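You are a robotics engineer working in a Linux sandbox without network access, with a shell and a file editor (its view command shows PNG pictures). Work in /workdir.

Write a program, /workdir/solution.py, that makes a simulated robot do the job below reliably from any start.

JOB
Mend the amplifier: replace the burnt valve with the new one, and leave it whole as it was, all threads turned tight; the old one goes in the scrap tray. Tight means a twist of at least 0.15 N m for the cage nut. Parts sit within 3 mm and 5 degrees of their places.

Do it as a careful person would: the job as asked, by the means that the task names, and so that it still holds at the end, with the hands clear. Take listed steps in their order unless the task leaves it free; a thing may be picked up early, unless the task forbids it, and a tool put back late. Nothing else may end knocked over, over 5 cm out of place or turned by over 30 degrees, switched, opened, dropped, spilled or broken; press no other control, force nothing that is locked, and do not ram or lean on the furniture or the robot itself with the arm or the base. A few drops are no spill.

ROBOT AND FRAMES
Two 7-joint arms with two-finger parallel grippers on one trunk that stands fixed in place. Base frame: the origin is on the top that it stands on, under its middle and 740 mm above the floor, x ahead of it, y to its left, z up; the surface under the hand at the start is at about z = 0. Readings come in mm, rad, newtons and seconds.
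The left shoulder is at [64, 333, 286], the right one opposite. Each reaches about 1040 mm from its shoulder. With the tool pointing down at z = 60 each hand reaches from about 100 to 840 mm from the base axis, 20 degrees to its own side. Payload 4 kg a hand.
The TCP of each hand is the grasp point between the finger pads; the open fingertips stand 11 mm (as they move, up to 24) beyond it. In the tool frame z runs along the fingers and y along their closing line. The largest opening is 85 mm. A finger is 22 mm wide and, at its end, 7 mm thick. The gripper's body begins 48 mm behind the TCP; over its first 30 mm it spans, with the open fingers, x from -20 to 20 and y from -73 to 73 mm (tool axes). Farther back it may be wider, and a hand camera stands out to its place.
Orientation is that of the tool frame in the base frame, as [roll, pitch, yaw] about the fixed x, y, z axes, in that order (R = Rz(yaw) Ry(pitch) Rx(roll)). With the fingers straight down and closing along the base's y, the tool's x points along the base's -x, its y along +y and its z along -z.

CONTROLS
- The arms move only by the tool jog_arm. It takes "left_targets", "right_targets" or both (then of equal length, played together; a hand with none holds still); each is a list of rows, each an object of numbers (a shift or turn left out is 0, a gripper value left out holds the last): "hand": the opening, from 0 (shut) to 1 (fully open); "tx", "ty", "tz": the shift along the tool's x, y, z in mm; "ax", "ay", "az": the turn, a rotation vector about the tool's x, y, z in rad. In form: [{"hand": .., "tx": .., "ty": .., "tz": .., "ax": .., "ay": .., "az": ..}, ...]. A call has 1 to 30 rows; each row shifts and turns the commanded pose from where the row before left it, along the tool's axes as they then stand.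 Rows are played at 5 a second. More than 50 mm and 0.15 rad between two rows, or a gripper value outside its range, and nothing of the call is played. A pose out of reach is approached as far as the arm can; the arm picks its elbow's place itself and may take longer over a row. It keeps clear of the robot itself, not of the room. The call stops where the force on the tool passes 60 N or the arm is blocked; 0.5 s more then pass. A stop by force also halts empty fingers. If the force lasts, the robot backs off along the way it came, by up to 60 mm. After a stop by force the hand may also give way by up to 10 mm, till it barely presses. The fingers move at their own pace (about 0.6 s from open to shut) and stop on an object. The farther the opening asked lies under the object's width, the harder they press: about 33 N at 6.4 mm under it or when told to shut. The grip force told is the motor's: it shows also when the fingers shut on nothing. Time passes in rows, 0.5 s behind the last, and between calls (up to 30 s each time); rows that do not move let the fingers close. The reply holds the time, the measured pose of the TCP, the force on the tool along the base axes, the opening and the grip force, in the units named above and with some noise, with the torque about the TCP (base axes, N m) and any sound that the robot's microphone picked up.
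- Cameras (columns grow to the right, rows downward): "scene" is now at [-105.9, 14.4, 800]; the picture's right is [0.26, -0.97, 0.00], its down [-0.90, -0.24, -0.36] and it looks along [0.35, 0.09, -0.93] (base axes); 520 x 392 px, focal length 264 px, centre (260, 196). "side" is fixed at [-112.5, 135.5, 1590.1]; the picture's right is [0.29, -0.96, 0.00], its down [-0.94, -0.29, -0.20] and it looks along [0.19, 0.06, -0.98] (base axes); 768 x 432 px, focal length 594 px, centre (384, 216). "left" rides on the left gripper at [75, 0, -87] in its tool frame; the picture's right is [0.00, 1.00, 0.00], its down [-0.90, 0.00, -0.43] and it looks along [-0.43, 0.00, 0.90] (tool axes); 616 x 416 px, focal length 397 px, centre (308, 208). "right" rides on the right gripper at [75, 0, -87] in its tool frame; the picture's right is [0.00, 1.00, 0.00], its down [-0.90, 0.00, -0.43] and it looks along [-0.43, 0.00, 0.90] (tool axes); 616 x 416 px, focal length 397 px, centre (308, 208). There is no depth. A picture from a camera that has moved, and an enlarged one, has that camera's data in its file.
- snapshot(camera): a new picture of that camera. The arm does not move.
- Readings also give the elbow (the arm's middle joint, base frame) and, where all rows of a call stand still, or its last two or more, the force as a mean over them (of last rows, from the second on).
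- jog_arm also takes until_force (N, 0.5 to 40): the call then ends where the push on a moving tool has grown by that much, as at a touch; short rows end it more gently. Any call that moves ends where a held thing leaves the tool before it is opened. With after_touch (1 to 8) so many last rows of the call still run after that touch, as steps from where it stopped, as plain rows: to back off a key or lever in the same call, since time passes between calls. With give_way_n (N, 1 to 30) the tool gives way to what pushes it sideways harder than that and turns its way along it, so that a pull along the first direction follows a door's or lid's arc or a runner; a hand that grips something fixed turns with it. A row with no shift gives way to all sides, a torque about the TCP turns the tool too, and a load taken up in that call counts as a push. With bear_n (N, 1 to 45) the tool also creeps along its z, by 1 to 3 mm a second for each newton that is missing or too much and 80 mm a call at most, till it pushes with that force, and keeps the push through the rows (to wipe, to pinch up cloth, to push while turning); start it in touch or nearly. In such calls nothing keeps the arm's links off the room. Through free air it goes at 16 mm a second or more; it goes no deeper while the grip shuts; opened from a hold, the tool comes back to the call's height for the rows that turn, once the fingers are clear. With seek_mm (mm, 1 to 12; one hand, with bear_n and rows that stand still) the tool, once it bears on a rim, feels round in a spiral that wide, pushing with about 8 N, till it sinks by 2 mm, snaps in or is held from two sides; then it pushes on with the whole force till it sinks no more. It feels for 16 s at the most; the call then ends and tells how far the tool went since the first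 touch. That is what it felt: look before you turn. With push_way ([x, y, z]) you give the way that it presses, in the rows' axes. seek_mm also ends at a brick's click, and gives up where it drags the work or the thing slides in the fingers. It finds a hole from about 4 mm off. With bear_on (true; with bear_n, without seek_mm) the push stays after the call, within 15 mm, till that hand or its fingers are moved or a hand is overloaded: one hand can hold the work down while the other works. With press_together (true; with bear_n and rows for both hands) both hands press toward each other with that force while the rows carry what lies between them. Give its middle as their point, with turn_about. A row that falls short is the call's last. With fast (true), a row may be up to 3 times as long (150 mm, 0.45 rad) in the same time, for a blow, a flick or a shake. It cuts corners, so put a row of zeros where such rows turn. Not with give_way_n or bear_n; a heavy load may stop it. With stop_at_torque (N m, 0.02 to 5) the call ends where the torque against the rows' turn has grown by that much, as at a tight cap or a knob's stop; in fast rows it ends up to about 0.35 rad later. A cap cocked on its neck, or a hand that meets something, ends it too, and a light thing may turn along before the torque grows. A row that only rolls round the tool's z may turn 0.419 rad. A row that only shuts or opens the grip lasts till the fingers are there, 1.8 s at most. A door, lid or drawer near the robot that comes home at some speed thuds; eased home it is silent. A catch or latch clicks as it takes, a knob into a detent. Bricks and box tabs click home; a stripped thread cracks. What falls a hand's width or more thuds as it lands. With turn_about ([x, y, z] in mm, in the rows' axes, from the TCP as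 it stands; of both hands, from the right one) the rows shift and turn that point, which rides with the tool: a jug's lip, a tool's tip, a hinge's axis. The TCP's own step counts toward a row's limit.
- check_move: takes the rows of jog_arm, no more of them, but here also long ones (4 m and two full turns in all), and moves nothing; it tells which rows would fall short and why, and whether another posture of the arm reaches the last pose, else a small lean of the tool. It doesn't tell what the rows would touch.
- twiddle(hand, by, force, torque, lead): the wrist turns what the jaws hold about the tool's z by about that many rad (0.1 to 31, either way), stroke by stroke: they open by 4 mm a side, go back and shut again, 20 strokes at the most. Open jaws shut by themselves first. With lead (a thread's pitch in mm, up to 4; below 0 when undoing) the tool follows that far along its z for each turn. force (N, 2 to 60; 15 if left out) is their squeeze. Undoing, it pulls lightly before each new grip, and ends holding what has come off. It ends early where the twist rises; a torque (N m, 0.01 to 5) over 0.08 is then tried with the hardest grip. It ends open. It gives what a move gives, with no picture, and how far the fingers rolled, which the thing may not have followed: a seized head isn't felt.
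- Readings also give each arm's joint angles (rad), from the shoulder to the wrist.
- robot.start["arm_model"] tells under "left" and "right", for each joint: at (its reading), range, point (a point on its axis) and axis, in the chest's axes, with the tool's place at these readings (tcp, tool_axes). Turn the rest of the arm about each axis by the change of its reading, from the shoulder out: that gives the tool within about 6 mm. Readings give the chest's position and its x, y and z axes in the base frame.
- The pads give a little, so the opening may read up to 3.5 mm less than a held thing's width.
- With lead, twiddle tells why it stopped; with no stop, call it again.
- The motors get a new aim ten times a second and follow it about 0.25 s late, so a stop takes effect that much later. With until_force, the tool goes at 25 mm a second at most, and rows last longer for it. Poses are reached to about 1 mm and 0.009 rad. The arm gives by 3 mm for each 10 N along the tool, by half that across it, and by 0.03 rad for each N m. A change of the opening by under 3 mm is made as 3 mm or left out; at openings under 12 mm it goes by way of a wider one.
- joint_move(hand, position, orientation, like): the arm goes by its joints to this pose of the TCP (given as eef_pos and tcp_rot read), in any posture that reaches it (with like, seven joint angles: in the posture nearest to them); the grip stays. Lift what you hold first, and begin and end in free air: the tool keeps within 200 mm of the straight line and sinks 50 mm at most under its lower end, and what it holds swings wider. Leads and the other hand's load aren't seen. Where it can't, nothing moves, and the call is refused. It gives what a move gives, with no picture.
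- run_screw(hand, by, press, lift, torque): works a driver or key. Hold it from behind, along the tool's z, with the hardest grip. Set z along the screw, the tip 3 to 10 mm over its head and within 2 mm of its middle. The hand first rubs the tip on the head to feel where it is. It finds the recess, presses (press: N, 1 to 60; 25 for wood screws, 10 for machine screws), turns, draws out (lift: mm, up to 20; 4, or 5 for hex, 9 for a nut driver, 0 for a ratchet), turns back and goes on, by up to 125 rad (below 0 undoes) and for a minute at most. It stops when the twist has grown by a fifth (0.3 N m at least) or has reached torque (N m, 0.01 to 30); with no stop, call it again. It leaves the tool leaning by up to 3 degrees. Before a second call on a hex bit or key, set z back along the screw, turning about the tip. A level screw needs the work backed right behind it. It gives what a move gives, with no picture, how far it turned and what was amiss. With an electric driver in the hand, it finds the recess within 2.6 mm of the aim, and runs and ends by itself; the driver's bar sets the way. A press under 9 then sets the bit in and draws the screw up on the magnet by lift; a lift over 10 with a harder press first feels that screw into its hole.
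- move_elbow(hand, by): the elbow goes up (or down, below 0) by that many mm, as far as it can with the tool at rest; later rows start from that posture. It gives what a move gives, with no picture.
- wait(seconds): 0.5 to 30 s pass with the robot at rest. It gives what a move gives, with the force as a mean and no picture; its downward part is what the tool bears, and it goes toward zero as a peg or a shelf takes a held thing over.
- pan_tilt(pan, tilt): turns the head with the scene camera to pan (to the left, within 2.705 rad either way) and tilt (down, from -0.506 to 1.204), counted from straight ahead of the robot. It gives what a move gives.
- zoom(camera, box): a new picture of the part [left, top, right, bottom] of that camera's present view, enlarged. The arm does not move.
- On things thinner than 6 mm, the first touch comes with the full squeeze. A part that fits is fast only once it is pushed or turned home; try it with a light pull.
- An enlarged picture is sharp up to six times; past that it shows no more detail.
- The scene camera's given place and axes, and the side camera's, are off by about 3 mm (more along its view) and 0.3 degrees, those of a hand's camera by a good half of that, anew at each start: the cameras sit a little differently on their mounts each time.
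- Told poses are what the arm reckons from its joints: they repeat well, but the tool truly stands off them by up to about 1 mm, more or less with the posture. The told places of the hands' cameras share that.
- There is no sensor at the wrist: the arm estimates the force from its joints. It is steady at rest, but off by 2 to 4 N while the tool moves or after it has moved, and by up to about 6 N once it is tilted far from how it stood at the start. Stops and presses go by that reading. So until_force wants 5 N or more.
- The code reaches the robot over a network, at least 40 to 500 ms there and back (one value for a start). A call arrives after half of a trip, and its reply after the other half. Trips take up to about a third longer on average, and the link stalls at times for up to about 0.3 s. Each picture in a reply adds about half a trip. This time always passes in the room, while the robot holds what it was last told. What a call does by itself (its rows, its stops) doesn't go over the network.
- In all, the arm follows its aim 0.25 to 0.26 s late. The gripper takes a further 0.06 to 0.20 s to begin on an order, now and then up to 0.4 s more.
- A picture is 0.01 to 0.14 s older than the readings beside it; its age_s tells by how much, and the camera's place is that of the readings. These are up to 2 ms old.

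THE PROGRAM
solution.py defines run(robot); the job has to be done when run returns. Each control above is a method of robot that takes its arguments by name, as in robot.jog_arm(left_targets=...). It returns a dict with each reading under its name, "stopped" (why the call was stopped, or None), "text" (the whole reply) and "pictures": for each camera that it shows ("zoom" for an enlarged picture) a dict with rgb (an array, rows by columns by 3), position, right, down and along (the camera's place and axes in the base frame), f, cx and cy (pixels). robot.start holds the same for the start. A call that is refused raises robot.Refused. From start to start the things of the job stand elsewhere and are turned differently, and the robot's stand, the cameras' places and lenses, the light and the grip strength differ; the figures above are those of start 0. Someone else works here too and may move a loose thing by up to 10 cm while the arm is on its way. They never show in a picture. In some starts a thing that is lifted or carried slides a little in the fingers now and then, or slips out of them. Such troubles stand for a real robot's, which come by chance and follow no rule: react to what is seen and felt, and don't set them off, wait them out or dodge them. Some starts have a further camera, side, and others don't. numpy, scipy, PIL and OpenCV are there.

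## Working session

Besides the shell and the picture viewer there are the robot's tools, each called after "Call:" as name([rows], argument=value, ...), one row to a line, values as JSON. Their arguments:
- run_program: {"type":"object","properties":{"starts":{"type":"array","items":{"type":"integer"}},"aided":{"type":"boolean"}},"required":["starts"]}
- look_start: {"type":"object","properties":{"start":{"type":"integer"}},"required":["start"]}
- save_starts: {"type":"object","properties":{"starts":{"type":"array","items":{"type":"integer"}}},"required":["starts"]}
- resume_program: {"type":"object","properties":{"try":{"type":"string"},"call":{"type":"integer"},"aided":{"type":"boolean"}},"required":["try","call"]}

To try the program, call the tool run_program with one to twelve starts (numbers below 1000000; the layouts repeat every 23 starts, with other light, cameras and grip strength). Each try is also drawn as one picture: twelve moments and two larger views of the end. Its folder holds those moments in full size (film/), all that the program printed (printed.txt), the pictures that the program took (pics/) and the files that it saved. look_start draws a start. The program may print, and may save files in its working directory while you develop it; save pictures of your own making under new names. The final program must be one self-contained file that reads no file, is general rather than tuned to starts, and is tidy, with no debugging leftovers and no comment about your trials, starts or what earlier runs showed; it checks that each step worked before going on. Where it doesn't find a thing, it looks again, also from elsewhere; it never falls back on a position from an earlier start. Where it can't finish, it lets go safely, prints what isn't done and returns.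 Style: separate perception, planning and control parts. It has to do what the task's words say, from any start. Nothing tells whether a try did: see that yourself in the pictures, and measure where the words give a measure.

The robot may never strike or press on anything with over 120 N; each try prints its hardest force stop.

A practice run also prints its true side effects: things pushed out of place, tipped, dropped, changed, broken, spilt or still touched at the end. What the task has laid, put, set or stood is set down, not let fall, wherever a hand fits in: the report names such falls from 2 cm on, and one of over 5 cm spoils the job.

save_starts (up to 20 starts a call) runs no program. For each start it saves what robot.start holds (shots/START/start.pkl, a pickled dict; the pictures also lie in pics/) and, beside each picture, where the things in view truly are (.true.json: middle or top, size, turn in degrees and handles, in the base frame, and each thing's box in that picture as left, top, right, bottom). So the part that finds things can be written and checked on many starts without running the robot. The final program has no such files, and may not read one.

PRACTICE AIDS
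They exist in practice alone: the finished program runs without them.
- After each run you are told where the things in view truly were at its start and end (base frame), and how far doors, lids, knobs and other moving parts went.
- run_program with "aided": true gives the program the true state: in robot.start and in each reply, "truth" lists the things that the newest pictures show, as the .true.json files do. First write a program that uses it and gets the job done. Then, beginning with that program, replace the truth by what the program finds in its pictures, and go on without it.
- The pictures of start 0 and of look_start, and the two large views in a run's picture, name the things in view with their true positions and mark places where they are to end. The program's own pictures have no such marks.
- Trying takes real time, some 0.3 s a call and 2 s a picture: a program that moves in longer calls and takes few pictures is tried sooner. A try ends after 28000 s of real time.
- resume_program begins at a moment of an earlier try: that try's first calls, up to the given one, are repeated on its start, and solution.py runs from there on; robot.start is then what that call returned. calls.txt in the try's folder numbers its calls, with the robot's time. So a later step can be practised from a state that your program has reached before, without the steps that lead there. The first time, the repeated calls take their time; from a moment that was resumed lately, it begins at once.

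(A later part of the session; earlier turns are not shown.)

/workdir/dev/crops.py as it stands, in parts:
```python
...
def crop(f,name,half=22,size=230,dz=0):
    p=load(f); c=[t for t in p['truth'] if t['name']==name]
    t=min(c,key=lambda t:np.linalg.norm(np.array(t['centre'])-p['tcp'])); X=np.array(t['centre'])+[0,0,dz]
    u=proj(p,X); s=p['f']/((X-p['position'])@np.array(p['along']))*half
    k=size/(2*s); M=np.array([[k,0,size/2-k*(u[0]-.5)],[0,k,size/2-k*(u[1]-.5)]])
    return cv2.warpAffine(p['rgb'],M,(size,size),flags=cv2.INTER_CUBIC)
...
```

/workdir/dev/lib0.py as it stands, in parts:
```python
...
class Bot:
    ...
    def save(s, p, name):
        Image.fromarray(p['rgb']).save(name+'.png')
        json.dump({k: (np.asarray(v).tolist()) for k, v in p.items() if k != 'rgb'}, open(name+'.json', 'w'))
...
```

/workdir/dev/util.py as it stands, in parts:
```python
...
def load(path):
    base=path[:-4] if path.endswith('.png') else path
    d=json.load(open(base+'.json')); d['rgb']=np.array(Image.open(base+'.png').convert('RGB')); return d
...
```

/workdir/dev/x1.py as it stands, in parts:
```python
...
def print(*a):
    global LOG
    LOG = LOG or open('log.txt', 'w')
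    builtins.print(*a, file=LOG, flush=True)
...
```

View /workdir/runs/051_start212/film.png

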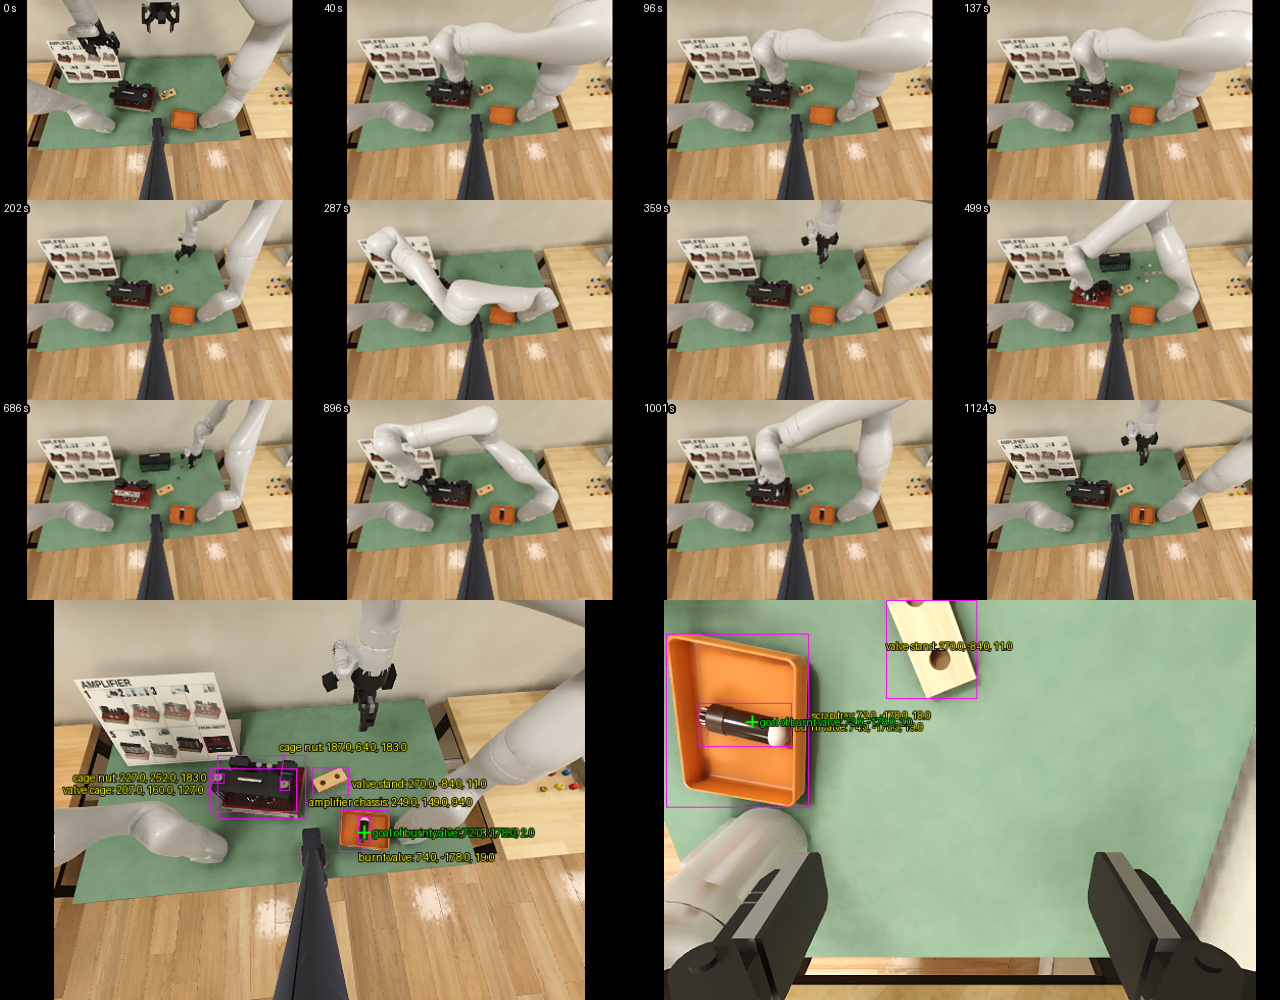

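```bash
cd /workdir/runs && for s in 212 215 218 219 222; do echo "== $s"; grep -n -B2 -A2 ' wait' 051_start$s/calls.txt | cut -d: -f2- | cut -d- -f2- | tr '\n' '|'; echo; done; ls 051_start212/film | head -20; ls 051_start212/pics | wc -l; ls 051_start212/pics | sed -n 1,8p
python3 - <<'EOF'
from PIL import Image, ImageDraw
import glob
ims=[]
for s in range(212,224):
    f=sorted(glob.glob(f'/workdir/runs/051_start{s}/film/*.png'))
    im=Image.open(f'/workdir/runs/051_start{s}/film.png').convert('RGB')
    ims.append((s,f))
print(ims[0][1])
EOF
```

```text
== 212
58 178.5 s jog_arm|59 182.4 s jog_arm|60 183.6 s wait|61 187.2 s jog_arm|62 189.2 s move_elbow|
== 215
393 710.7 s jog_arm|394 712.6 s jog_arm|395 713.8 s wait|396 713.9 s check_move|397 715.4 s jog_arm|
== 218
453 898.6 s jog_arm|454 900.6 s jog_arm|455 901.8 s wait|456 902.0 s check_move|457 903.8 s jog_arm|
== 219
123 363.1 s jog_arm|124 364.4 s jog_arm|125 365.5 s wait|126 367.1 s jog_arm|127 367.2 s snapshot|-|137 379.9 s jog_arm|138 383.9 s jog_arm|139 385.1 s wait|140 385.1 s check_move|141 386.9 s jog_arm|
== 222
104 279.9 s jog_arm|105 282.1 s jog_arm|106 283.2 s wait|107 285.6 s jog_arm|108 285.7 s snapshot|
00_0s.png
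01_40s.png
02_96s.png
03_137s.png
04_202s.png
05_287s.png
06_359s.png
07_499s.png
08_686s.png
09_896s.png
10_1001s.png
11_1124s.png
216
000_left.json
000_left.png
000_right.json
000_right.png
000_scene.json
000_scene.png
000_side.json
000_side.png
['/workdir/runs/051_start212/film/00_0s.png', '/workdir/runs/051_start212/film/01_40s.png', '/workdir/runs/051_start212/film/02_96s.png', '/workdir/runs/051_start212/film/03_137s.png', '/workdir/runs/051_start212/film/04_202s.png', '/workdir/runs/051_start212/film/05_287s.png', '/workdir/runs/051_start212/film/06_359s.png', '/workdir/runs/051_start212/film/07_499s.png', '/workdir/runs/051_start212/film/08_686s.png', '/workdir/runs/051_start212/film/09_896s.png', '/workdir/runs/051_start212/film/10_1001s.png', '/workdir/runs/051_start212/film/11_1124s.png']
```

```bash
cd /workdir/runs && python3 - <<'EOF'
from PIL import Image, ImageDraw
import glob
W,Hh=400,300
M=Image.new('RGB',(4*W,3*Hh))
for i,s in enumerate(range(212,224)):
    f=sorted(glob.glob(f'/workdir/runs/051_start{s}/film/*.png'))[-1]
    im=Image.open(f).convert('RGB'); w,h=im.size
    im=im.crop((int(.1*w),int(.1*h),int(.85*w),int(.8*h))).resize((W,Hh),Image.LANCZOS)
    ImageDraw.Draw(im).text((4,4),str(s),fill=(255,0,0))
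    M.paste(im,((i%4)*W,(i//4)*Hh))
M.save('/workdir/dev/ends_051.png')
# pictures around the waits
import re,os
rows=[]
for s,c in ((212,60),(215,395),(218,455),(219,125),(219,139),(222,106)):
    fs=sorted(glob.glob(f'/workdir/runs/051_start{s}/pics/*_right.png'))
    n=[int(os.path.basename(f)[:3]) for f in fs]
    print(s,c,len(fs),n[:3],n[-3:])
EOF
grep -c snapshot 051_start212/calls.txt
```

```text
212 60 102 [0, 9, 12] [597, 601, 631]
215 395 94 [0, 9, 12] [553, 557, 589]
218 455 91 [0, 10, 12] [541, 548, 581]
219 125 90 [0, 9, 12] [562, 566, 596]
219 139 90 [0, 9, 12] [562, 566, 596]
222 106 96 [0, 9, 12] [558, 562, 593]
102
```

View /workdir/dev/ends_051.png

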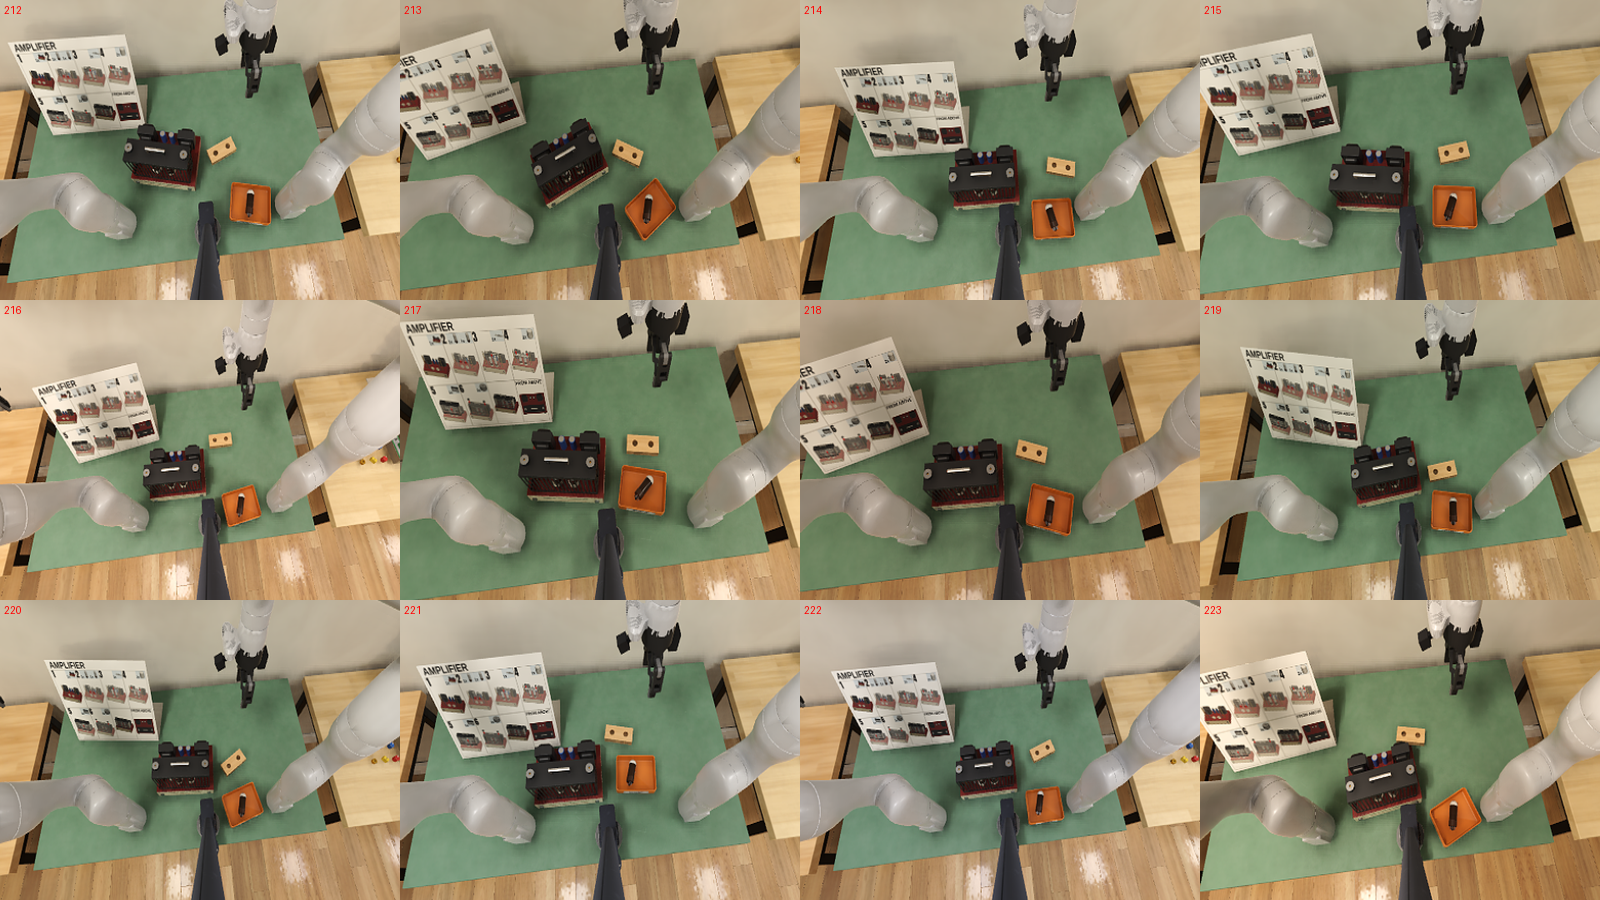

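```bash
cd /workdir/runs && python3 - <<'EOF'
from PIL import Image, ImageDraw
import glob, os
W,Hh=308,208
cases=((212,60),(215,395),(218,455),(219,125),(219,139),(222,106))
M=Image.new('RGB',(5*W,len(cases)*Hh))
for r,(s,c) in enumerate(cases):
    calls=[l.split() for l in open(f'051_start{s}/calls.txt')]
    shots=[(int(l[0]),l[1],l[3]) for l in calls if len(l)>3 and l[3] in('snapshot','zoom')]
    fs=[f for f in sorted(glob.glob(f'051_start{s}/pics/*.png')) if not os.path.basename(f).startswith('000')]
    print(s,len(shots),len(fs))
    pairs=[(sh,f) for sh,f in zip(shots,fs) if sh[2]=='snapshot']
    k=max(i for i,(sh,f) in enumerate(pairs) if sh[0]<c)
    for j,(sh,f) in enumerate(pairs[k:k+5]):
        im=Image.open(f).convert('RGB').resize((W,Hh))
        ImageDraw.Draw(im).text((4,4),f'{s} call {sh[0]} {sh[1]}s',fill=(255,0,0))
        M.paste(im,(j*W,r*Hh))
M.save('/workdir/dev/waits_051.png')
EOF
```

```text
212 104 104
215 94 94
218 95 95
219 90 90
219 90 90
222 100 100
```

View /workdir/dev/waits_051.png

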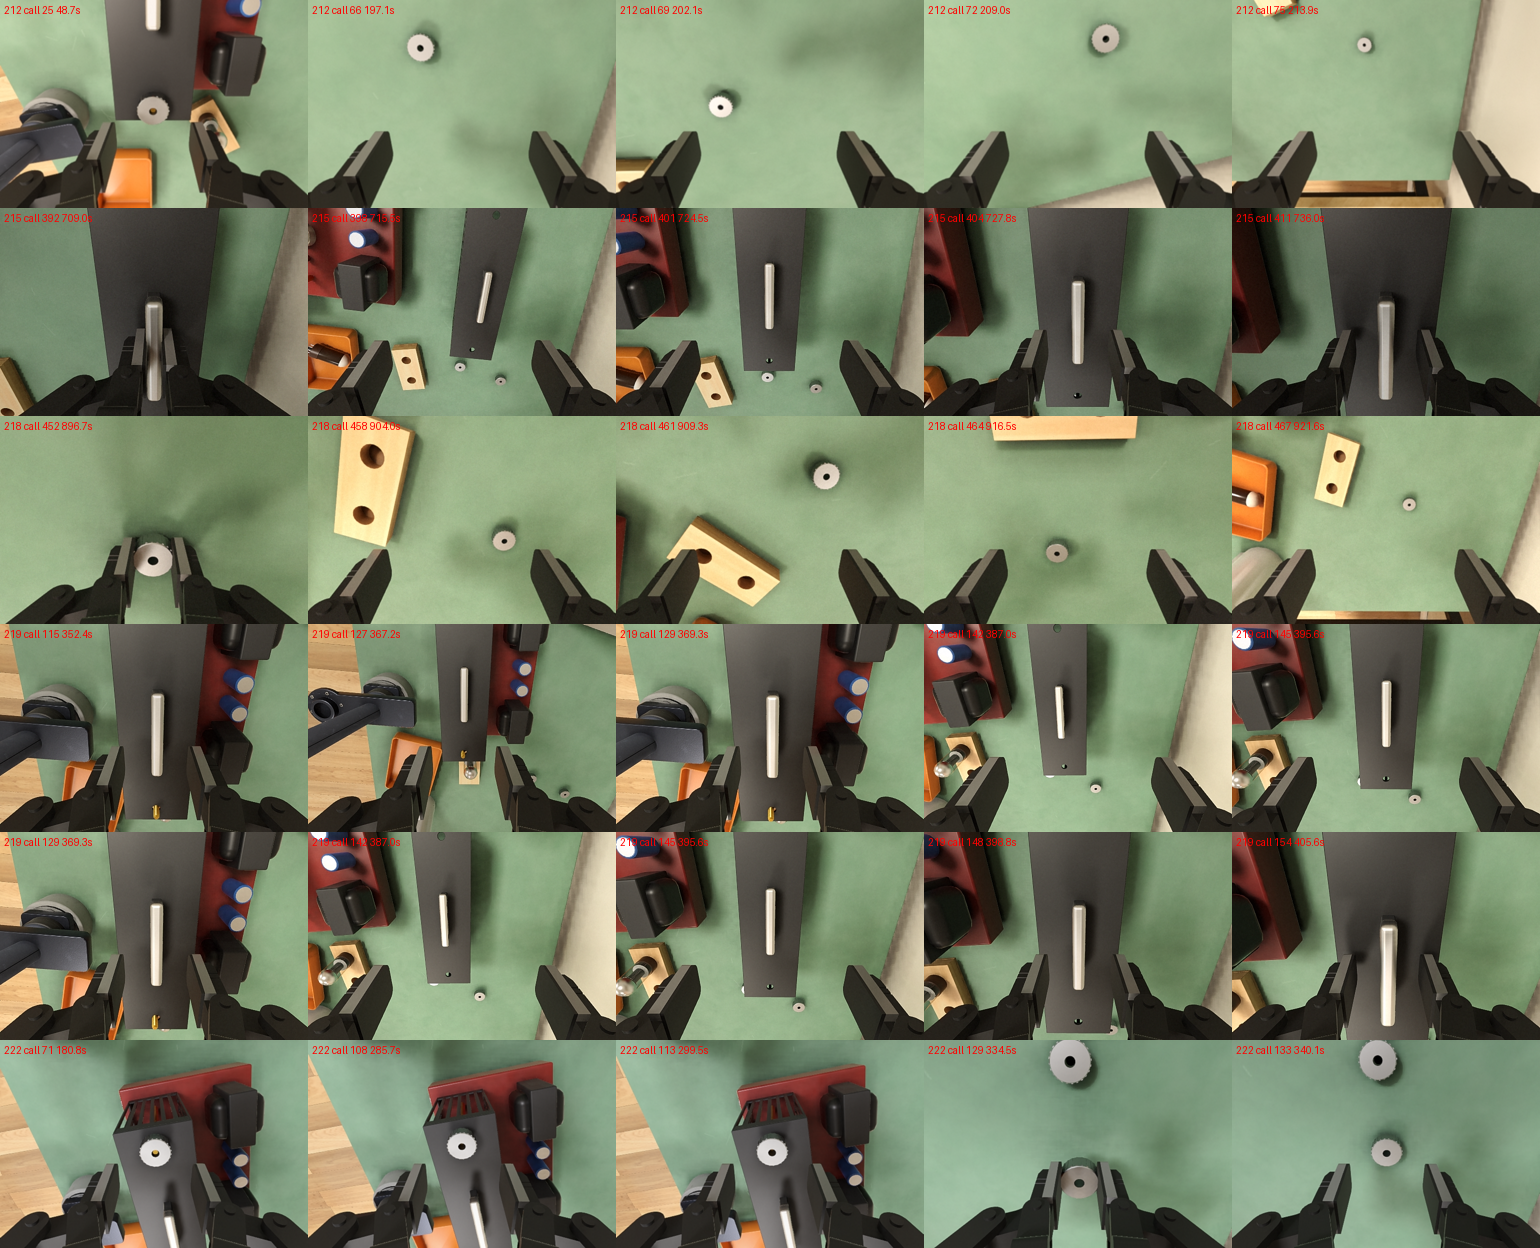

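Call:
run_program(starts=[224,225,226,227,228,229,230,231,232,233,234,235])

```text
start 224: the program ran to its end; ended at 996 s after 474 calls; force stops 0; side effects: none; picture: runs/052_start224/film.png
truly, at the start (base frame, mm): amplifier chassis middle [209.0, 110.0, 94.0], turned -96.0 degrees; valve cage middle [167.0, 114.0, 128.0], turned -96.0 degrees; new valve middle [263.0, -95.0, 55.0], turned 159.0 degrees; cage nut middle [176.0, 210.0, 184.0], turned -96.0 degrees; cage nut middle [157.0, 19.0, 184.0], turned -96.0 degrees; scrap tray top [87.0, -180.0, 2.0], turned -93.0 degrees; valve stand middle [252.0, -123.0, 11.0], turned -111.0 degrees; scrap tray middle [87.0, -180.0, 18.0], turned -93.0 degrees
truly, at the end (base frame, mm): amplifier chassis middle [209.0, 110.0, 94.0], turned -96.0 degrees; valve cage middle [166.0, 114.0, 127.0], turned -96.0 degrees; new valve middle [164.0, 86.0, 102.0], turned 153.0 degrees; cage nut middle [176.0, 210.0, 183.0], turned 65.0 degrees; cage nut middle [157.0, 19.0, 183.0], turned -3.0 degrees; burnt valve middle [92.0, -179.0, 19.0], turned -115.0 degrees; scrap tray top [87.0, -180.0, 2.0], turned -93.0 degrees; valve stand middle [252.0, -123.0, 11.0], turned -112.0 degrees; scrap tray middle [87.0, -180.0, 18.0], turned -93.0 degrees; amplifier leaflet middle [483.0, 493.0, 133.0], turned -90.0 degrees
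The amplifier is mended.

start 225: the program ran to its end; ended at 1046 s after 488 calls; force stops 0; side effects: none; picture: runs/052_start225/film.png
truly, at the start (base frame, mm): amplifier chassis middle [195.0, 115.0, 94.0], turned -92.0 degrees; valve cage middle [152.0, 117.0, 128.0], turned -92.0 degrees; new valve middle [261.0, -88.0, 55.0], turned -164.0 degrees; cage nut middle [155.0, 213.0, 184.0], turned -92.0 degrees; cage nut middle [148.0, 21.0, 184.0], turned -92.0 degrees; scrap tray top [75.0, -159.0, 2.0], turned -78.0 degrees; valve stand middle [269.0, -117.0, 11.0], turned -74.0 degrees; amplifier leaflet middle [451.0, 577.0, 133.0], turned -91.0 degrees; scrap tray middle [75.0, -159.0, 18.0], turned -78.0 degrees
truly, at the end (base frame, mm): amplifier chassis middle [195.0, 115.0, 94.0], turned -92.0 degrees; valve cage middle [151.0, 116.0, 127.0], turned -92.0 degrees; new valve middle [151.0, 89.0, 102.0], turned -166.0 degrees; cage nut middle [155.0, 213.0, 183.0], turned 66.0 degrees; cage nut middle [148.0, 21.0, 183.0], turned 0.0 degrees; burnt valve middle [76.0, -152.0, 19.0], turned -113.0 degrees; scrap tray top [75.0, -159.0, 2.0], turned -78.0 degrees; valve stand middle [269.0, -117.0, 11.0], turned -74.0 degrees; scrap tray middle [75.0, -159.0, 18.0], turned -78.0 degrees; amplifier leaflet middle [451.0, 577.0, 133.0], turned -91.0 degrees
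The amplifier is mended.

start 226: the program ran to its end; ended at 1018 s after 506 calls; force stops 0; side effects: none; picture: runs/052_start226/film.png
truly, at the start (base frame, mm): amplifier chassis middle [202.0, 85.0, 94.0], turned -114.0 degrees; valve cage middle [162.0, 102.0, 128.0], turned -114.0 degrees; new valve middle [246.0, -141.0, 55.0], turned 164.0 degrees; cage nut middle [201.0, 190.0, 184.0], turned -114.0 degrees; cage nut middle [124.0, 14.0, 184.0], turned -114.0 degrees; scrap tray top [31.0, -180.0, 2.0], turned -84.0 degrees; valve stand middle [238.0, -170.0, 11.0], turned -106.0 degrees
truly, at the end (base frame, mm): amplifier chassis middle [202.0, 85.0, 94.0], turned -114.0 degrees; valve cage middle [162.0, 102.0, 127.0], turned -114.0 degrees; new valve middle [151.0, 76.0, 102.0], turned 140.0 degrees; cage nut middle [201.0, 190.0, 183.0], turned 52.0 degrees; cage nut middle [124.0, 14.0, 183.0], turned -62.0 degrees; burnt valve middle [36.0, -179.0, 19.0], turned -105.0 degrees; scrap tray top [31.0, -180.0, 2.0], turned -84.0 degrees; valve stand middle [237.0, -170.0, 11.0], turned -106.0 degrees; scrap tray middle [31.0, -180.0, 18.0], turned -84.0 degrees; amplifier leaflet middle [458.0, 508.0, 133.0], turned -99.0 degrees
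The amplifier is mended.

start 227: the program ran to its end; ended at 1121 s after 472 calls; force stops 0; side effects: none; picture: runs/052_start227/film.png
truly, at the start (base frame, mm): amplifier chassis middle [177.0, 113.0, 94.0], turned -90.0 degrees; valve cage middle [134.0, 114.0, 128.0], turned -90.0 degrees; new valve middle [377.0, -50.0, 55.0], turned 149.0 degrees; cage nut middle [134.0, 210.0, 184.0], turned -90.0 degrees; cage nut middle [133.0, 18.0, 184.0], turned -90.0 degrees; scrap tray top [74.0, -174.0, 2.0], turned -94.0 degrees; valve stand middle [361.0, -76.0, 11.0], turned -121.0 degrees
truly, at the end (base frame, mm): amplifier chassis middle [177.0, 113.0, 94.0], turned -90.0 degrees; valve cage middle [133.0, 114.0, 127.0], turned -90.0 degrees; new valve middle [134.0, 86.0, 102.0], turned 149.0 degrees; cage nut middle [134.0, 210.0, 183.0], turned 101.0 degrees; cage nut middle [134.0, 18.0, 183.0], turned -2.0 degrees; burnt valve middle [73.0, -171.0, 19.0], turned -116.0 degrees; scrap tray top [74.0, -174.0, 2.0], turned -94.0 degrees; valve stand middle [361.0, -76.0, 11.0], turned -121.0 degrees; scrap tray middle [74.0, -174.0, 18.0], turned -94.0 degrees; amplifier leaflet middle [453.0, 528.0, 133.0], turned -90.0 degrees
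The amplifier is mended.

start 228: the program ran to its end; ended at 1005 s after 488 calls; force stops 0; side effects: none; picture: runs/052_start228/film.png
truly, at the start (base frame, mm): amplifier chassis middle [192.0, 120.0, 94.0], turned -73.0 degrees; valve cage middle [151.0, 107.0, 128.0], turned -73.0 degrees; new valve middle [179.0, -135.0, 55.0], turned -170.0 degrees; cage nut middle [123.0, 198.0, 184.0], turned -73.0 degrees; cage nut middle [180.0, 15.0, 184.0], turned -73.0 degrees; scrap tray top [61.0, -152.0, 2.0], turned -91.0 degrees
truly, at the end (base frame, mm): amplifier chassis middle [192.0, 120.0, 94.0], turned -73.0 degrees; valve cage middle [151.0, 107.0, 128.0], turned -72.0 degrees; new valve middle [160.0, 80.0, 102.0], turned -152.0 degrees; cage nut middle [122.0, 198.0, 184.0], turned 97.0 degrees; cage nut middle [180.0, 15.0, 183.0], turned 21.0 degrees; burnt valve middle [56.0, -146.0, 19.0], turned -49.0 degrees; scrap tray top [61.0, -152.0, 2.0], turned -91.0 degrees; valve stand middle [184.0, -165.0, 11.0], turned -80.0 degrees; scrap tray middle [61.0, -152.0, 18.0], turned -91.0 degrees; amplifier leaflet middle [452.0, 480.0, 133.0], turned -94.0 degrees
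The amplifier is mended.

start 229: the program ran to its end; ended at 1061 s after 488 calls; force stops 0; side effects: none; picture: runs/052_start229/film.png
truly, at the start (base frame, mm): amplifier chassis middle [214.0, 108.0, 94.0], turned -107.0 degrees; valve cage middle [173.0, 120.0, 128.0], turned -107.0 degrees; new valve middle [285.0, -131.0, 55.0], turned -176.0 degrees; cage nut middle [201.0, 212.0, 184.0], turned -107.0 degrees; cage nut middle [145.0, 28.0, 184.0], turned -107.0 degrees; scrap tray top [90.0, -175.0, 2.0], turned -87.0 degrees; valve stand middle [287.0, -161.0, 11.0], turned -86.0 degrees; amplifier leaflet middle [465.0, 467.0, 133.0], turned -89.0 degrees
truly, at the end (base frame, mm): amplifier chassis middle [214.0, 108.0, 94.0], turned -107.0 degrees; valve cage middle [173.0, 120.0, 127.0], turned -107.0 degrees; new valve middle [165.0, 93.0, 102.0], turned 172.0 degrees; cage nut middle [201.0, 212.0, 183.0], turned 59.0 degrees; cage nut middle [145.0, 28.0, 183.0], turned -54.0 degrees; burnt valve middle [93.0, -175.0, 19.0], turned -115.0 degrees; scrap tray top [90.0, -175.0, 2.0], turned -87.0 degrees; valve stand middle [287.0, -161.0, 11.0], turned -86.0 degrees; scrap tray middle [90.0, -175.0, 18.0], turned -87.0 degrees; amplifier leaflet middle [465.0, 467.0, 133.0], turned -89.0 degrees
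The amplifier is mended.

start 230: the program ran to its end; ended at 1033 s after 485 calls; force stops 0; side effects: none; picture: runs/052_start230/film.png
truly, at the start (base frame, mm): amplifier chassis middle [186.0, 109.0, 94.0], turned -88.0 degrees; valve cage middle [143.0, 107.0, 128.0], turned -88.0 degrees; new valve middle [175.0, -76.0, 55.0], turned -180.0 degrees; cage nut middle [140.0, 203.0, 184.0], turned -88.0 degrees; cage nut middle [146.0, 11.0, 184.0], turned -88.0 degrees; scrap tray top [30.0, -151.0, 2.0], turned -95.0 degrees; amplifier leaflet middle [426.0, 497.0, 133.0], turned -105.0 degrees
truly, at the end (base frame, mm): amplifier chassis middle [186.0, 109.0, 94.0], turned -88.0 degrees; valve cage middle [143.0, 107.0, 128.0], turned -88.0 degrees; new valve middle [144.0, 79.0, 103.0], turned -161.0 degrees; cage nut middle [139.0, 203.0, 184.0], turned 101.0 degrees; cage nut middle [146.0, 11.0, 183.0], turned 2.0 degrees; burnt valve middle [32.0, -148.0, 19.0], turned -110.0 degrees; scrap tray top [30.0, -151.0, 2.0], turned -95.0 degrees; valve stand middle [175.0, -106.0, 11.0], turned -90.0 degrees; amplifier leaflet middle [426.0, 497.0, 133.0], turned -105.0 degrees; scrap tray middle [30.0, -151.0, 18.0], turned -95.0 degrees
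The amplifier is mended.

start 231: the program ran to its end; ended at 1037 s after 497 calls; force stops 0; side effects: none; picture: runs/052_start231/film.png
truly, at the start (base frame, mm): amplifier chassis middle [240.0, 167.0, 94.0], turned -93.0 degrees; valve cage middle [197.0, 170.0, 128.0], turned -93.0 degrees; new valve middle [244.0, -89.0, 55.0], turned -171.0 degrees; cage nut middle [203.0, 266.0, 184.0], turned -93.0 degrees; cage nut middle [192.0, 74.0, 184.0], turned -93.0 degrees; scrap tray top [56.0, -156.0, 2.0], turned -108.0 degrees; valve stand middle [249.0, -118.0, 11.0], turned -81.0 degrees; amplifier leaflet middle [498.0, 432.0, 133.0], turned -95.0 degrees
truly, at the end (base frame, mm): amplifier chassis middle [240.0, 167.0, 94.0], turned -93.0 degrees; valve cage middle [197.0, 171.0, 127.0], turned -93.0 degrees; new valve middle [196.0, 142.0, 102.0], turned -173.0 degrees; cage nut middle [203.0, 266.0, 183.0], turned 71.0 degrees; cage nut middle [192.0, 74.0, 183.0], turned -2.0 degrees; burnt valve middle [59.0, -158.0, 19.0], turned -113.0 degrees; scrap tray top [56.0, -156.0, 2.0], turned -108.0 degrees; valve stand middle [249.0, -118.0, 11.0], turned -81.0 degrees; scrap tray middle [56.0, -156.0, 18.0], turned -108.0 degrees
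The amplifier is mended.

start 232: the program ran to its end; ended at 1296 s after 513 calls; force stops 0; side effects: none; picture: runs/052_start232/film.png
truly, at the start (base frame, mm): amplifier chassis middle [229.0, 157.0, 94.0], turned -97.0 degrees; valve cage middle [186.0, 162.0, 128.0], turned -97.0 degrees; new valve middle [313.0, -66.0, 55.0], turned 156.0 degrees; cage nut middle [197.0, 257.0, 184.0], turned -97.0 degrees; cage nut middle [175.0, 67.0, 184.0], turned -97.0 degrees; scrap tray top [137.0, -133.0, 2.0], turned -67.0 degrees; amplifier leaflet middle [490.0, 528.0, 133.0], turned -91.0 degrees
truly, at the end (base frame, mm): amplifier chassis middle [229.0, 157.0, 94.0], turned -97.0 degrees; valve cage middle [187.0, 163.0, 128.0], turned -97.0 degrees; new valve middle [183.0, 134.0, 102.0], turned 149.0 degrees; cage nut middle [198.0, 258.0, 183.0], turned 68.0 degrees; cage nut middle [175.0, 67.0, 183.0], turned 3.0 degrees; burnt valve middle [136.0, -128.0, 19.0], turned -115.0 degrees; scrap tray top [137.0, -133.0, 2.0], turned -67.0 degrees; valve stand middle [301.0, -93.0, 11.0], turned -114.0 degrees; scrap tray middle [137.0, -133.0, 18.0], turned -67.0 degrees; amplifier leaflet middle [490.0, 528.0, 133.0], turned -91.0 degrees
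The amplifier is mended.

start 233: the program ran to its end; ended at 1017 s after 480 calls; force stops 0; side effects: none; picture: runs/052_start233/film.png
truly, at the start (base frame, mm): amplifier chassis middle [218.0, 158.0, 94.0], turned -91.0 degrees; valve cage middle [175.0, 158.0, 128.0], turned -91.0 degrees; good valve middle [176.0, 186.0, 102.0], turned -91.0 degrees; new valve middle [317.0, -95.0, 55.0], turned -150.0 degrees; cage nut middle [177.0, 254.0, 184.0], turned -91.0 degrees; cage nut middle [174.0, 62.0, 184.0], turned -91.0 degrees; burnt valve middle [175.0, 130.0, 102.0], turned -91.0 degrees; scrap tray top [154.0, -98.0, 2.0], turned -108.0 degrees; amplifier leaflet middle [481.0, 378.0, 133.0], turned -100.0 degrees; valve stand middle [332.0, -121.0, 11.0], turned -60.0 degrees
truly, at the end (base frame, mm): amplifier chassis middle [218.0, 158.0, 94.0], turned -91.0 degrees; valve cage middle [176.0, 158.0, 128.0], turned -91.0 degrees; good valve middle [176.0, 186.0, 102.0], turned -91.0 degrees; new valve middle [175.0, 130.0, 102.0], turned -152.0 degrees; cage nut middle [177.0, 254.0, 184.0], turned 72.0 degrees; cage nut middle [171.0, 83.0, 188.0], turned -4.0 degrees; burnt valve middle [154.0, -96.0, 19.0], turned -129.0 degrees; scrap tray top [154.0, -98.0, 2.0], turned -108.0 degrees; valve stand middle [332.0, -121.0, 11.0], turned -60.0 degrees; scrap tray middle [154.0, -98.0, 18.0], turned -108.0 degrees
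Stopped: the cage nut is not seen on its stud. Not done: put back a cage nut.

start 234: the program ran to its end; ended at 1174 s after 477 calls; force stops 0; side effects: none; picture: runs/052_start234/film.png
truly, at the start (base frame, mm): amplifier chassis middle [236.0, 142.0, 94.0], turned -86.0 degrees; valve cage middle [193.0, 139.0, 128.0], turned -86.0 degrees; new valve middle [208.0, -51.0, 55.0], turned -142.0 degrees; cage nut middle [186.0, 235.0, 184.0], turned -86.0 degrees; cage nut middle [200.0, 43.0, 184.0], turned -86.0 degrees; burnt valve middle [195.0, 111.0, 102.0], turned -86.0 degrees; scrap tray top [40.0, -165.0, 2.0], turned -66.0 degrees; valve stand middle [226.0, -74.0, 11.0], turned -52.0 degrees
truly, at the end (base frame, mm): amplifier chassis middle [236.0, 142.0, 94.0], turned -86.0 degrees; valve cage middle [193.0, 139.0, 128.0], turned -86.0 degrees; new valve middle [195.0, 111.0, 102.0], turned -109.0 degrees; cage nut middle [186.0, 235.0, 184.0], turned 84.0 degrees; cage nut middle [200.0, 43.0, 183.0], turned -178.0 degrees; burnt valve middle [45.0, -162.0, 19.0], turned -114.0 degrees; scrap tray top [40.0, -165.0, 2.0], turned -66.0 degrees; valve stand middle [226.0, -74.0, 11.0], turned -52.0 degrees; scrap tray middle [40.0, -165.0, 18.0], turned -66.0 degrees; amplifier leaflet middle [479.0, 481.0, 133.0], turned -89.0 degrees
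The amplifier is mended.

start 235: the program ran to its end; ended at 1087 s after 468 calls; force stops 0; side effects: none; picture: runs/052_start235/film.png
truly, at the start (base frame, mm): amplifier chassis middle [249.0, 149.0, 94.0], turned -102.0 degrees; valve cage middle [207.0, 158.0, 128.0], turned -102.0 degrees; new valve middle [260.0, -56.0, 55.0], turned -159.0 degrees; cage nut middle [227.0, 252.0, 184.0], turned -102.0 degrees; cage nut middle [187.0, 64.0, 184.0], turned -102.0 degrees; scrap tray top [72.0, -178.0, 2.0], turned -101.0 degrees
truly, at the end (base frame, mm): amplifier chassis middle [249.0, 149.0, 94.0], turned -102.0 degrees; valve cage middle [207.0, 158.0, 128.0], turned -102.0 degrees; new valve middle [201.0, 131.0, 103.0], turned -170.0 degrees; cage nut middle [227.0, 252.0, 183.0], turned 29.0 degrees; cage nut middle [188.0, 64.0, 183.0], turned -8.0 degrees; burnt valve middle [71.0, -175.0, 19.0], turned -110.0 degrees; scrap tray top [72.0, -178.0, 2.0], turned -101.0 degrees; valve stand middle [270.0, -84.0, 11.0], turned -69.0 degrees; scrap tray middle [72.0, -178.0, 18.0], turned -101.0 degrees
The amplifier is mended.
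```

```bash
cd /workdir/runs && tail -48 052_start233/calls.txt | tr '\n' '|'; for d in 052_start*; do echo -n "$d waits=$(grep -c ' wait' $d/calls.txt); "; done; python3 - <<'EOF'
from PIL import Image, ImageDraw
import glob, os
s=233
calls=[l.split() for l in open(f'052_start{s}/calls.txt')]
shots=[(int(l[0]),l[1],l[3]) for l in calls if len(l)>3 and l[3] in('snapshot','zoom')]
fs=[f for f in sorted(glob.glob(f'052_start{s}/pics/*.png')) if not os.path.basename(f).startswith('000')]
pairs=list(zip(shots,fs))[-9:]
W,Hh=616,416
M=Image.new('RGB',(3*W,3*Hh))
for j,(sh,f) in enumerate(pairs):
    im=Image.open(f).convert('RGB').resize((W,Hh))
    ImageDraw.Draw(im).text((4,4),f'{s} call {sh[0]} {sh[1]}s {os.path.basename(f)}',fill=(255,0,0))
    M.paste(im,((j%3)*W,(j//3)*Hh))
M.save('/workdir/dev/f233.png')
EOF
```

```text
433 933.0 s snapshot|434 934.4 s check_move|435 938.4 s jog_arm|436 938.6 s snapshot|437 940.1 s zoom|438 941.5 s zoom|439 942.8 s zoom|440 944.1 s zoom|441 945.5 s check_move|442 947.9 s jog_arm|443 948.1 s snapshot|444 949.6 s check_move|445 952.0 s jog_arm|446 952.3 s snapshot|447 953.8 s jog_arm|448 955.9 s jog_arm|449 957.3 s jog_arm|450 958.6 s jog_arm|451 959.0 s snapshot|452 960.5 s jog_arm|453 961.0 s snapshot|454 963.1 s jog_arm|455 967.9 s jog_arm|456 968.1 s snapshot|457 969.6 s jog_arm|458 971.0 s jog_arm|459 972.6 s jog_arm|460 973.9 s jog_arm|461 975.3 s jog_arm|462 978.2 s jog_arm|463 978.4 s snapshot|464 979.7 s jog_arm|465 981.5 s jog_arm|466 984.5 s jog_arm|467 985.5 s move_elbow|468 988.8 s joint_move|469 991.9 s jog_arm|470 992.2 s snapshot|471 995.7 s jog_arm|472 997.0 s jog_arm|473 998.9 s jog_arm|474 1000.3 s jog_arm|475 1004.5 s jog_arm|476 1005.6 s move_elbow|477 1010.3 s joint_move|478 1013.2 s jog_arm|479 1013.5 s snapshot|480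 1016.8 s jog_arm|052_start224 waits=0; 052_start225 waits=0; 052_start226 waits=0; 052_start227 waits=0; 052_start228 waits=0; 052_start229 waits=0; 052_start230 waits=0; 052_start231 waits=1; 052_start232 waits=1; 052_start233 waits=0; 052_start234 waits=0; 052_start235 waits=0; 
```

View /workdir/dev/f233.png

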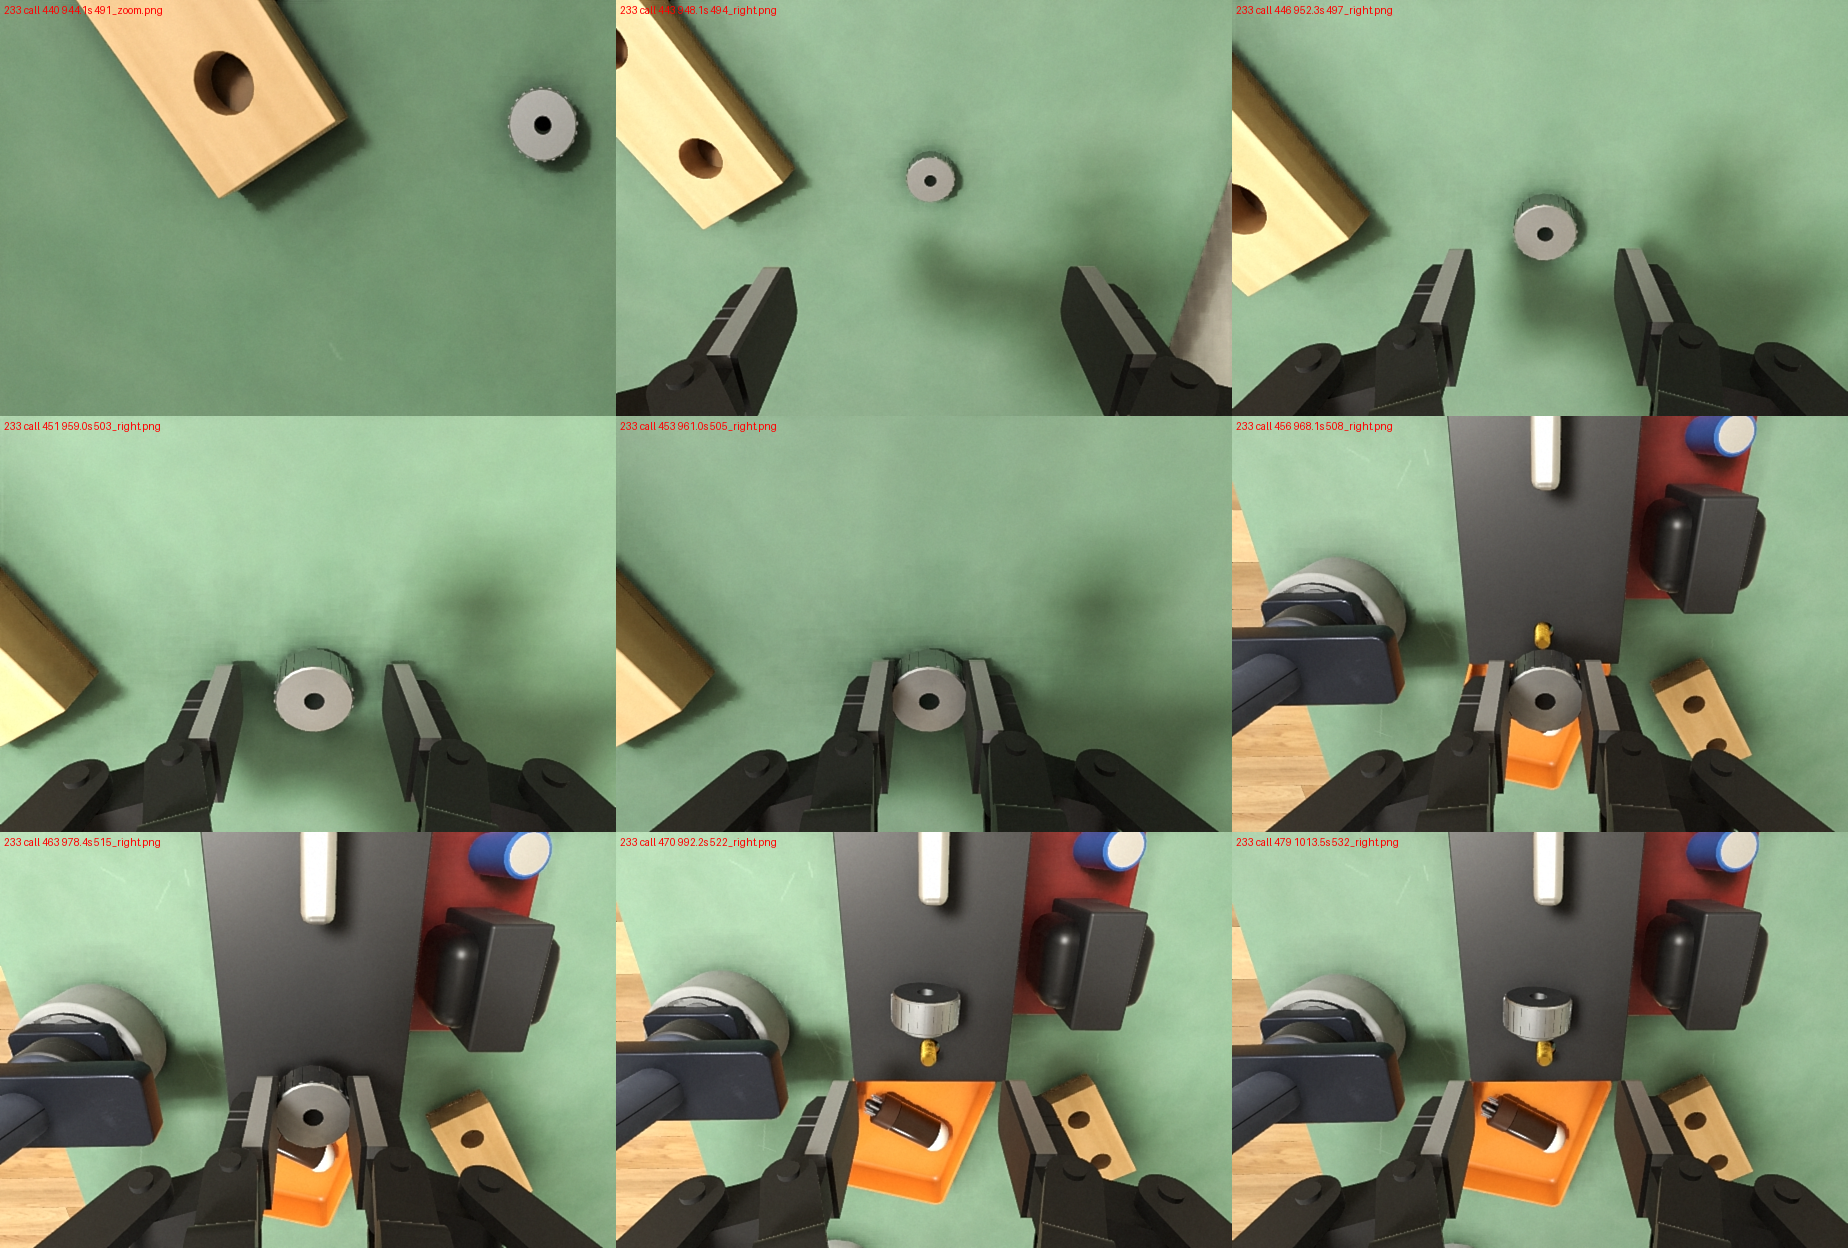

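```bash
cd /workdir/dev && cat runs_dummy 2>/dev/null; cat ../runs/052_start233/pics/515_right.json; echo; cat > t58.py <<'EOF'
import json, glob, os, sys, numpy as np
from PIL import Image
from per import *
def pic(f):
    j=json.load(open(f[:-4]+'.json')); j['rgb']=np.array(Image.open(f).convert('RGB')); return j
def tcp(j):
    R=np.array([j['right'],j['down'],j['along']],float)
    C=np.array([[0,1,0],[-0.903,0,-0.43],[-0.43,0,0.903]])
    A=R.T@C
    return np.array(j['position'])-A@[75,0,-87],A
for d in sorted(glob.glob('/workdir/runs/05[12]_start*')):
    calls=[l.split() for l in open(d+'/calls.txt')]
    shots=[(int(l[0]),l[1],l[3]) for l in calls if len(l)>3 and l[3] in('snapshot','zoom')]
    fs=[f for f in sorted(glob.glob(d+'/pics/*.png')) if not os.path.basename(f).startswith('000')]
    out=[]
    for sh,f in list(zip(shots,fs))[-45:]:
        if not f.endswith('right.png'): continue
        j=json.load(open(f[:-4]+'.json')); p,A=tcp(j)
        if 205<p[2]<220 and p[0]<260 and p[1]>-40: out.append(f'{sh[0]}:{p[2]:.1f}')
    print(d[-3:],' '.join(out))
EOF
python3 t58.py
```

```text
{"position": [174.2, 138.6, 304.0], "right": [0.9998, -0.0203, -0.0013], "down": [-0.0179, -0.9044, 0.4263], "along": [-0.0098, -0.4261, -0.9046], "f": 396.6, "cx": 308.0, "cy": 208.0, "age_s": 0.087}
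212 326:208.8 386:211.6 427:206.3 454:215.2 459:214.3 463:215.9 467:216.0 471:215.9 475:215.9 479:209.9 543:215.7 547:210.7
213 276:214.7 287:209.5 301:211.9 337:212.2 377:206.3 401:210.2 454:213.7
214 264:213.9 272:209.3 286:212.2 327:212.5 369:206.5 396:210.7 452:210.7
215 297:212.4 304:209.1 322:210.7 359:209.2 420:206.7 445:210.8 501:210.7
216 221:219.7 263:212.1 273:208.8 288:210.4 324:210.5 366:205.4 390:212.5 446:210.5
217 223:219.3 265:214.5 277:210.3 293:211.8 323:211.6 369:206.4 394:210.6 445:210.5
218 288:207.7 326:210.9 373:206.0 403:210.4 489:210.6
219 261:217.9 308:210.0 317:208.4 341:208.2 377:207.4 438:206.1 460:210.0 513:209.8
220 260:214.9 269:209.9 289:210.5 322:211.6 365:206.5 386:210.6 444:210.5
221 231:219.8 271:212.6 283:208.3 297:209.0 337:210.2 375:206.2 399:209.9 453:209.9
222 357:209.5 389:208.7 426:209.7 452:210.4 506:210.3
223 219:218.9 253:211.4 260:208.3 274:209.0 302:209.7 343:206.3 365:210.8 415:210.8
224 226:219.5 263:214.0 274:209.0 288:210.2 326:211.6 367:205.7 391:210.0 442:210.6
225 232:219.3 272:211.7 282:213.1 296:208.7 329:209.3 374:206.5 398:210.9 452:210.6
226 282:208.5 344:207.3 383:206.1 409:210.6 471:210.2
227 222:219.8 260:214.1 270:212.5 287:210.6 325:211.8 364:205.9 387:209.9 440:209.8
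228 237:218.7 268:213.6 276:208.9 291:210.4 323:210.7 369:205.8 392:211.0 453:210.3
229 283:212.5 291:209.4 308:209.4 339:209.6 381:209.5 405:210.6 456:210.6
230 252:211.6 262:209.2 277:208.5 307:209.0 349:211.2 374:209.9 449:210.2
231 264:216.2 273:209.9 287:212.2 318:211.1 380:206.1 404:210.2 459:210.4
232 300:212.4 309:211.2 324:209.9 360:209.7 402:206.9 426:210.0 483:210.4
233 285:210.4 323:209.6 362:212.9 386:210.1 463:216.7
234 236:218.0 273:212.3 283:208.6 297:208.7 327:209.2 365:209.8 387:210.0 443:210.8
235 224:219.2 258:214.4 268:209.3 284:211.2 318:212.1 355:206.4 378:210.8 433:209.5
```

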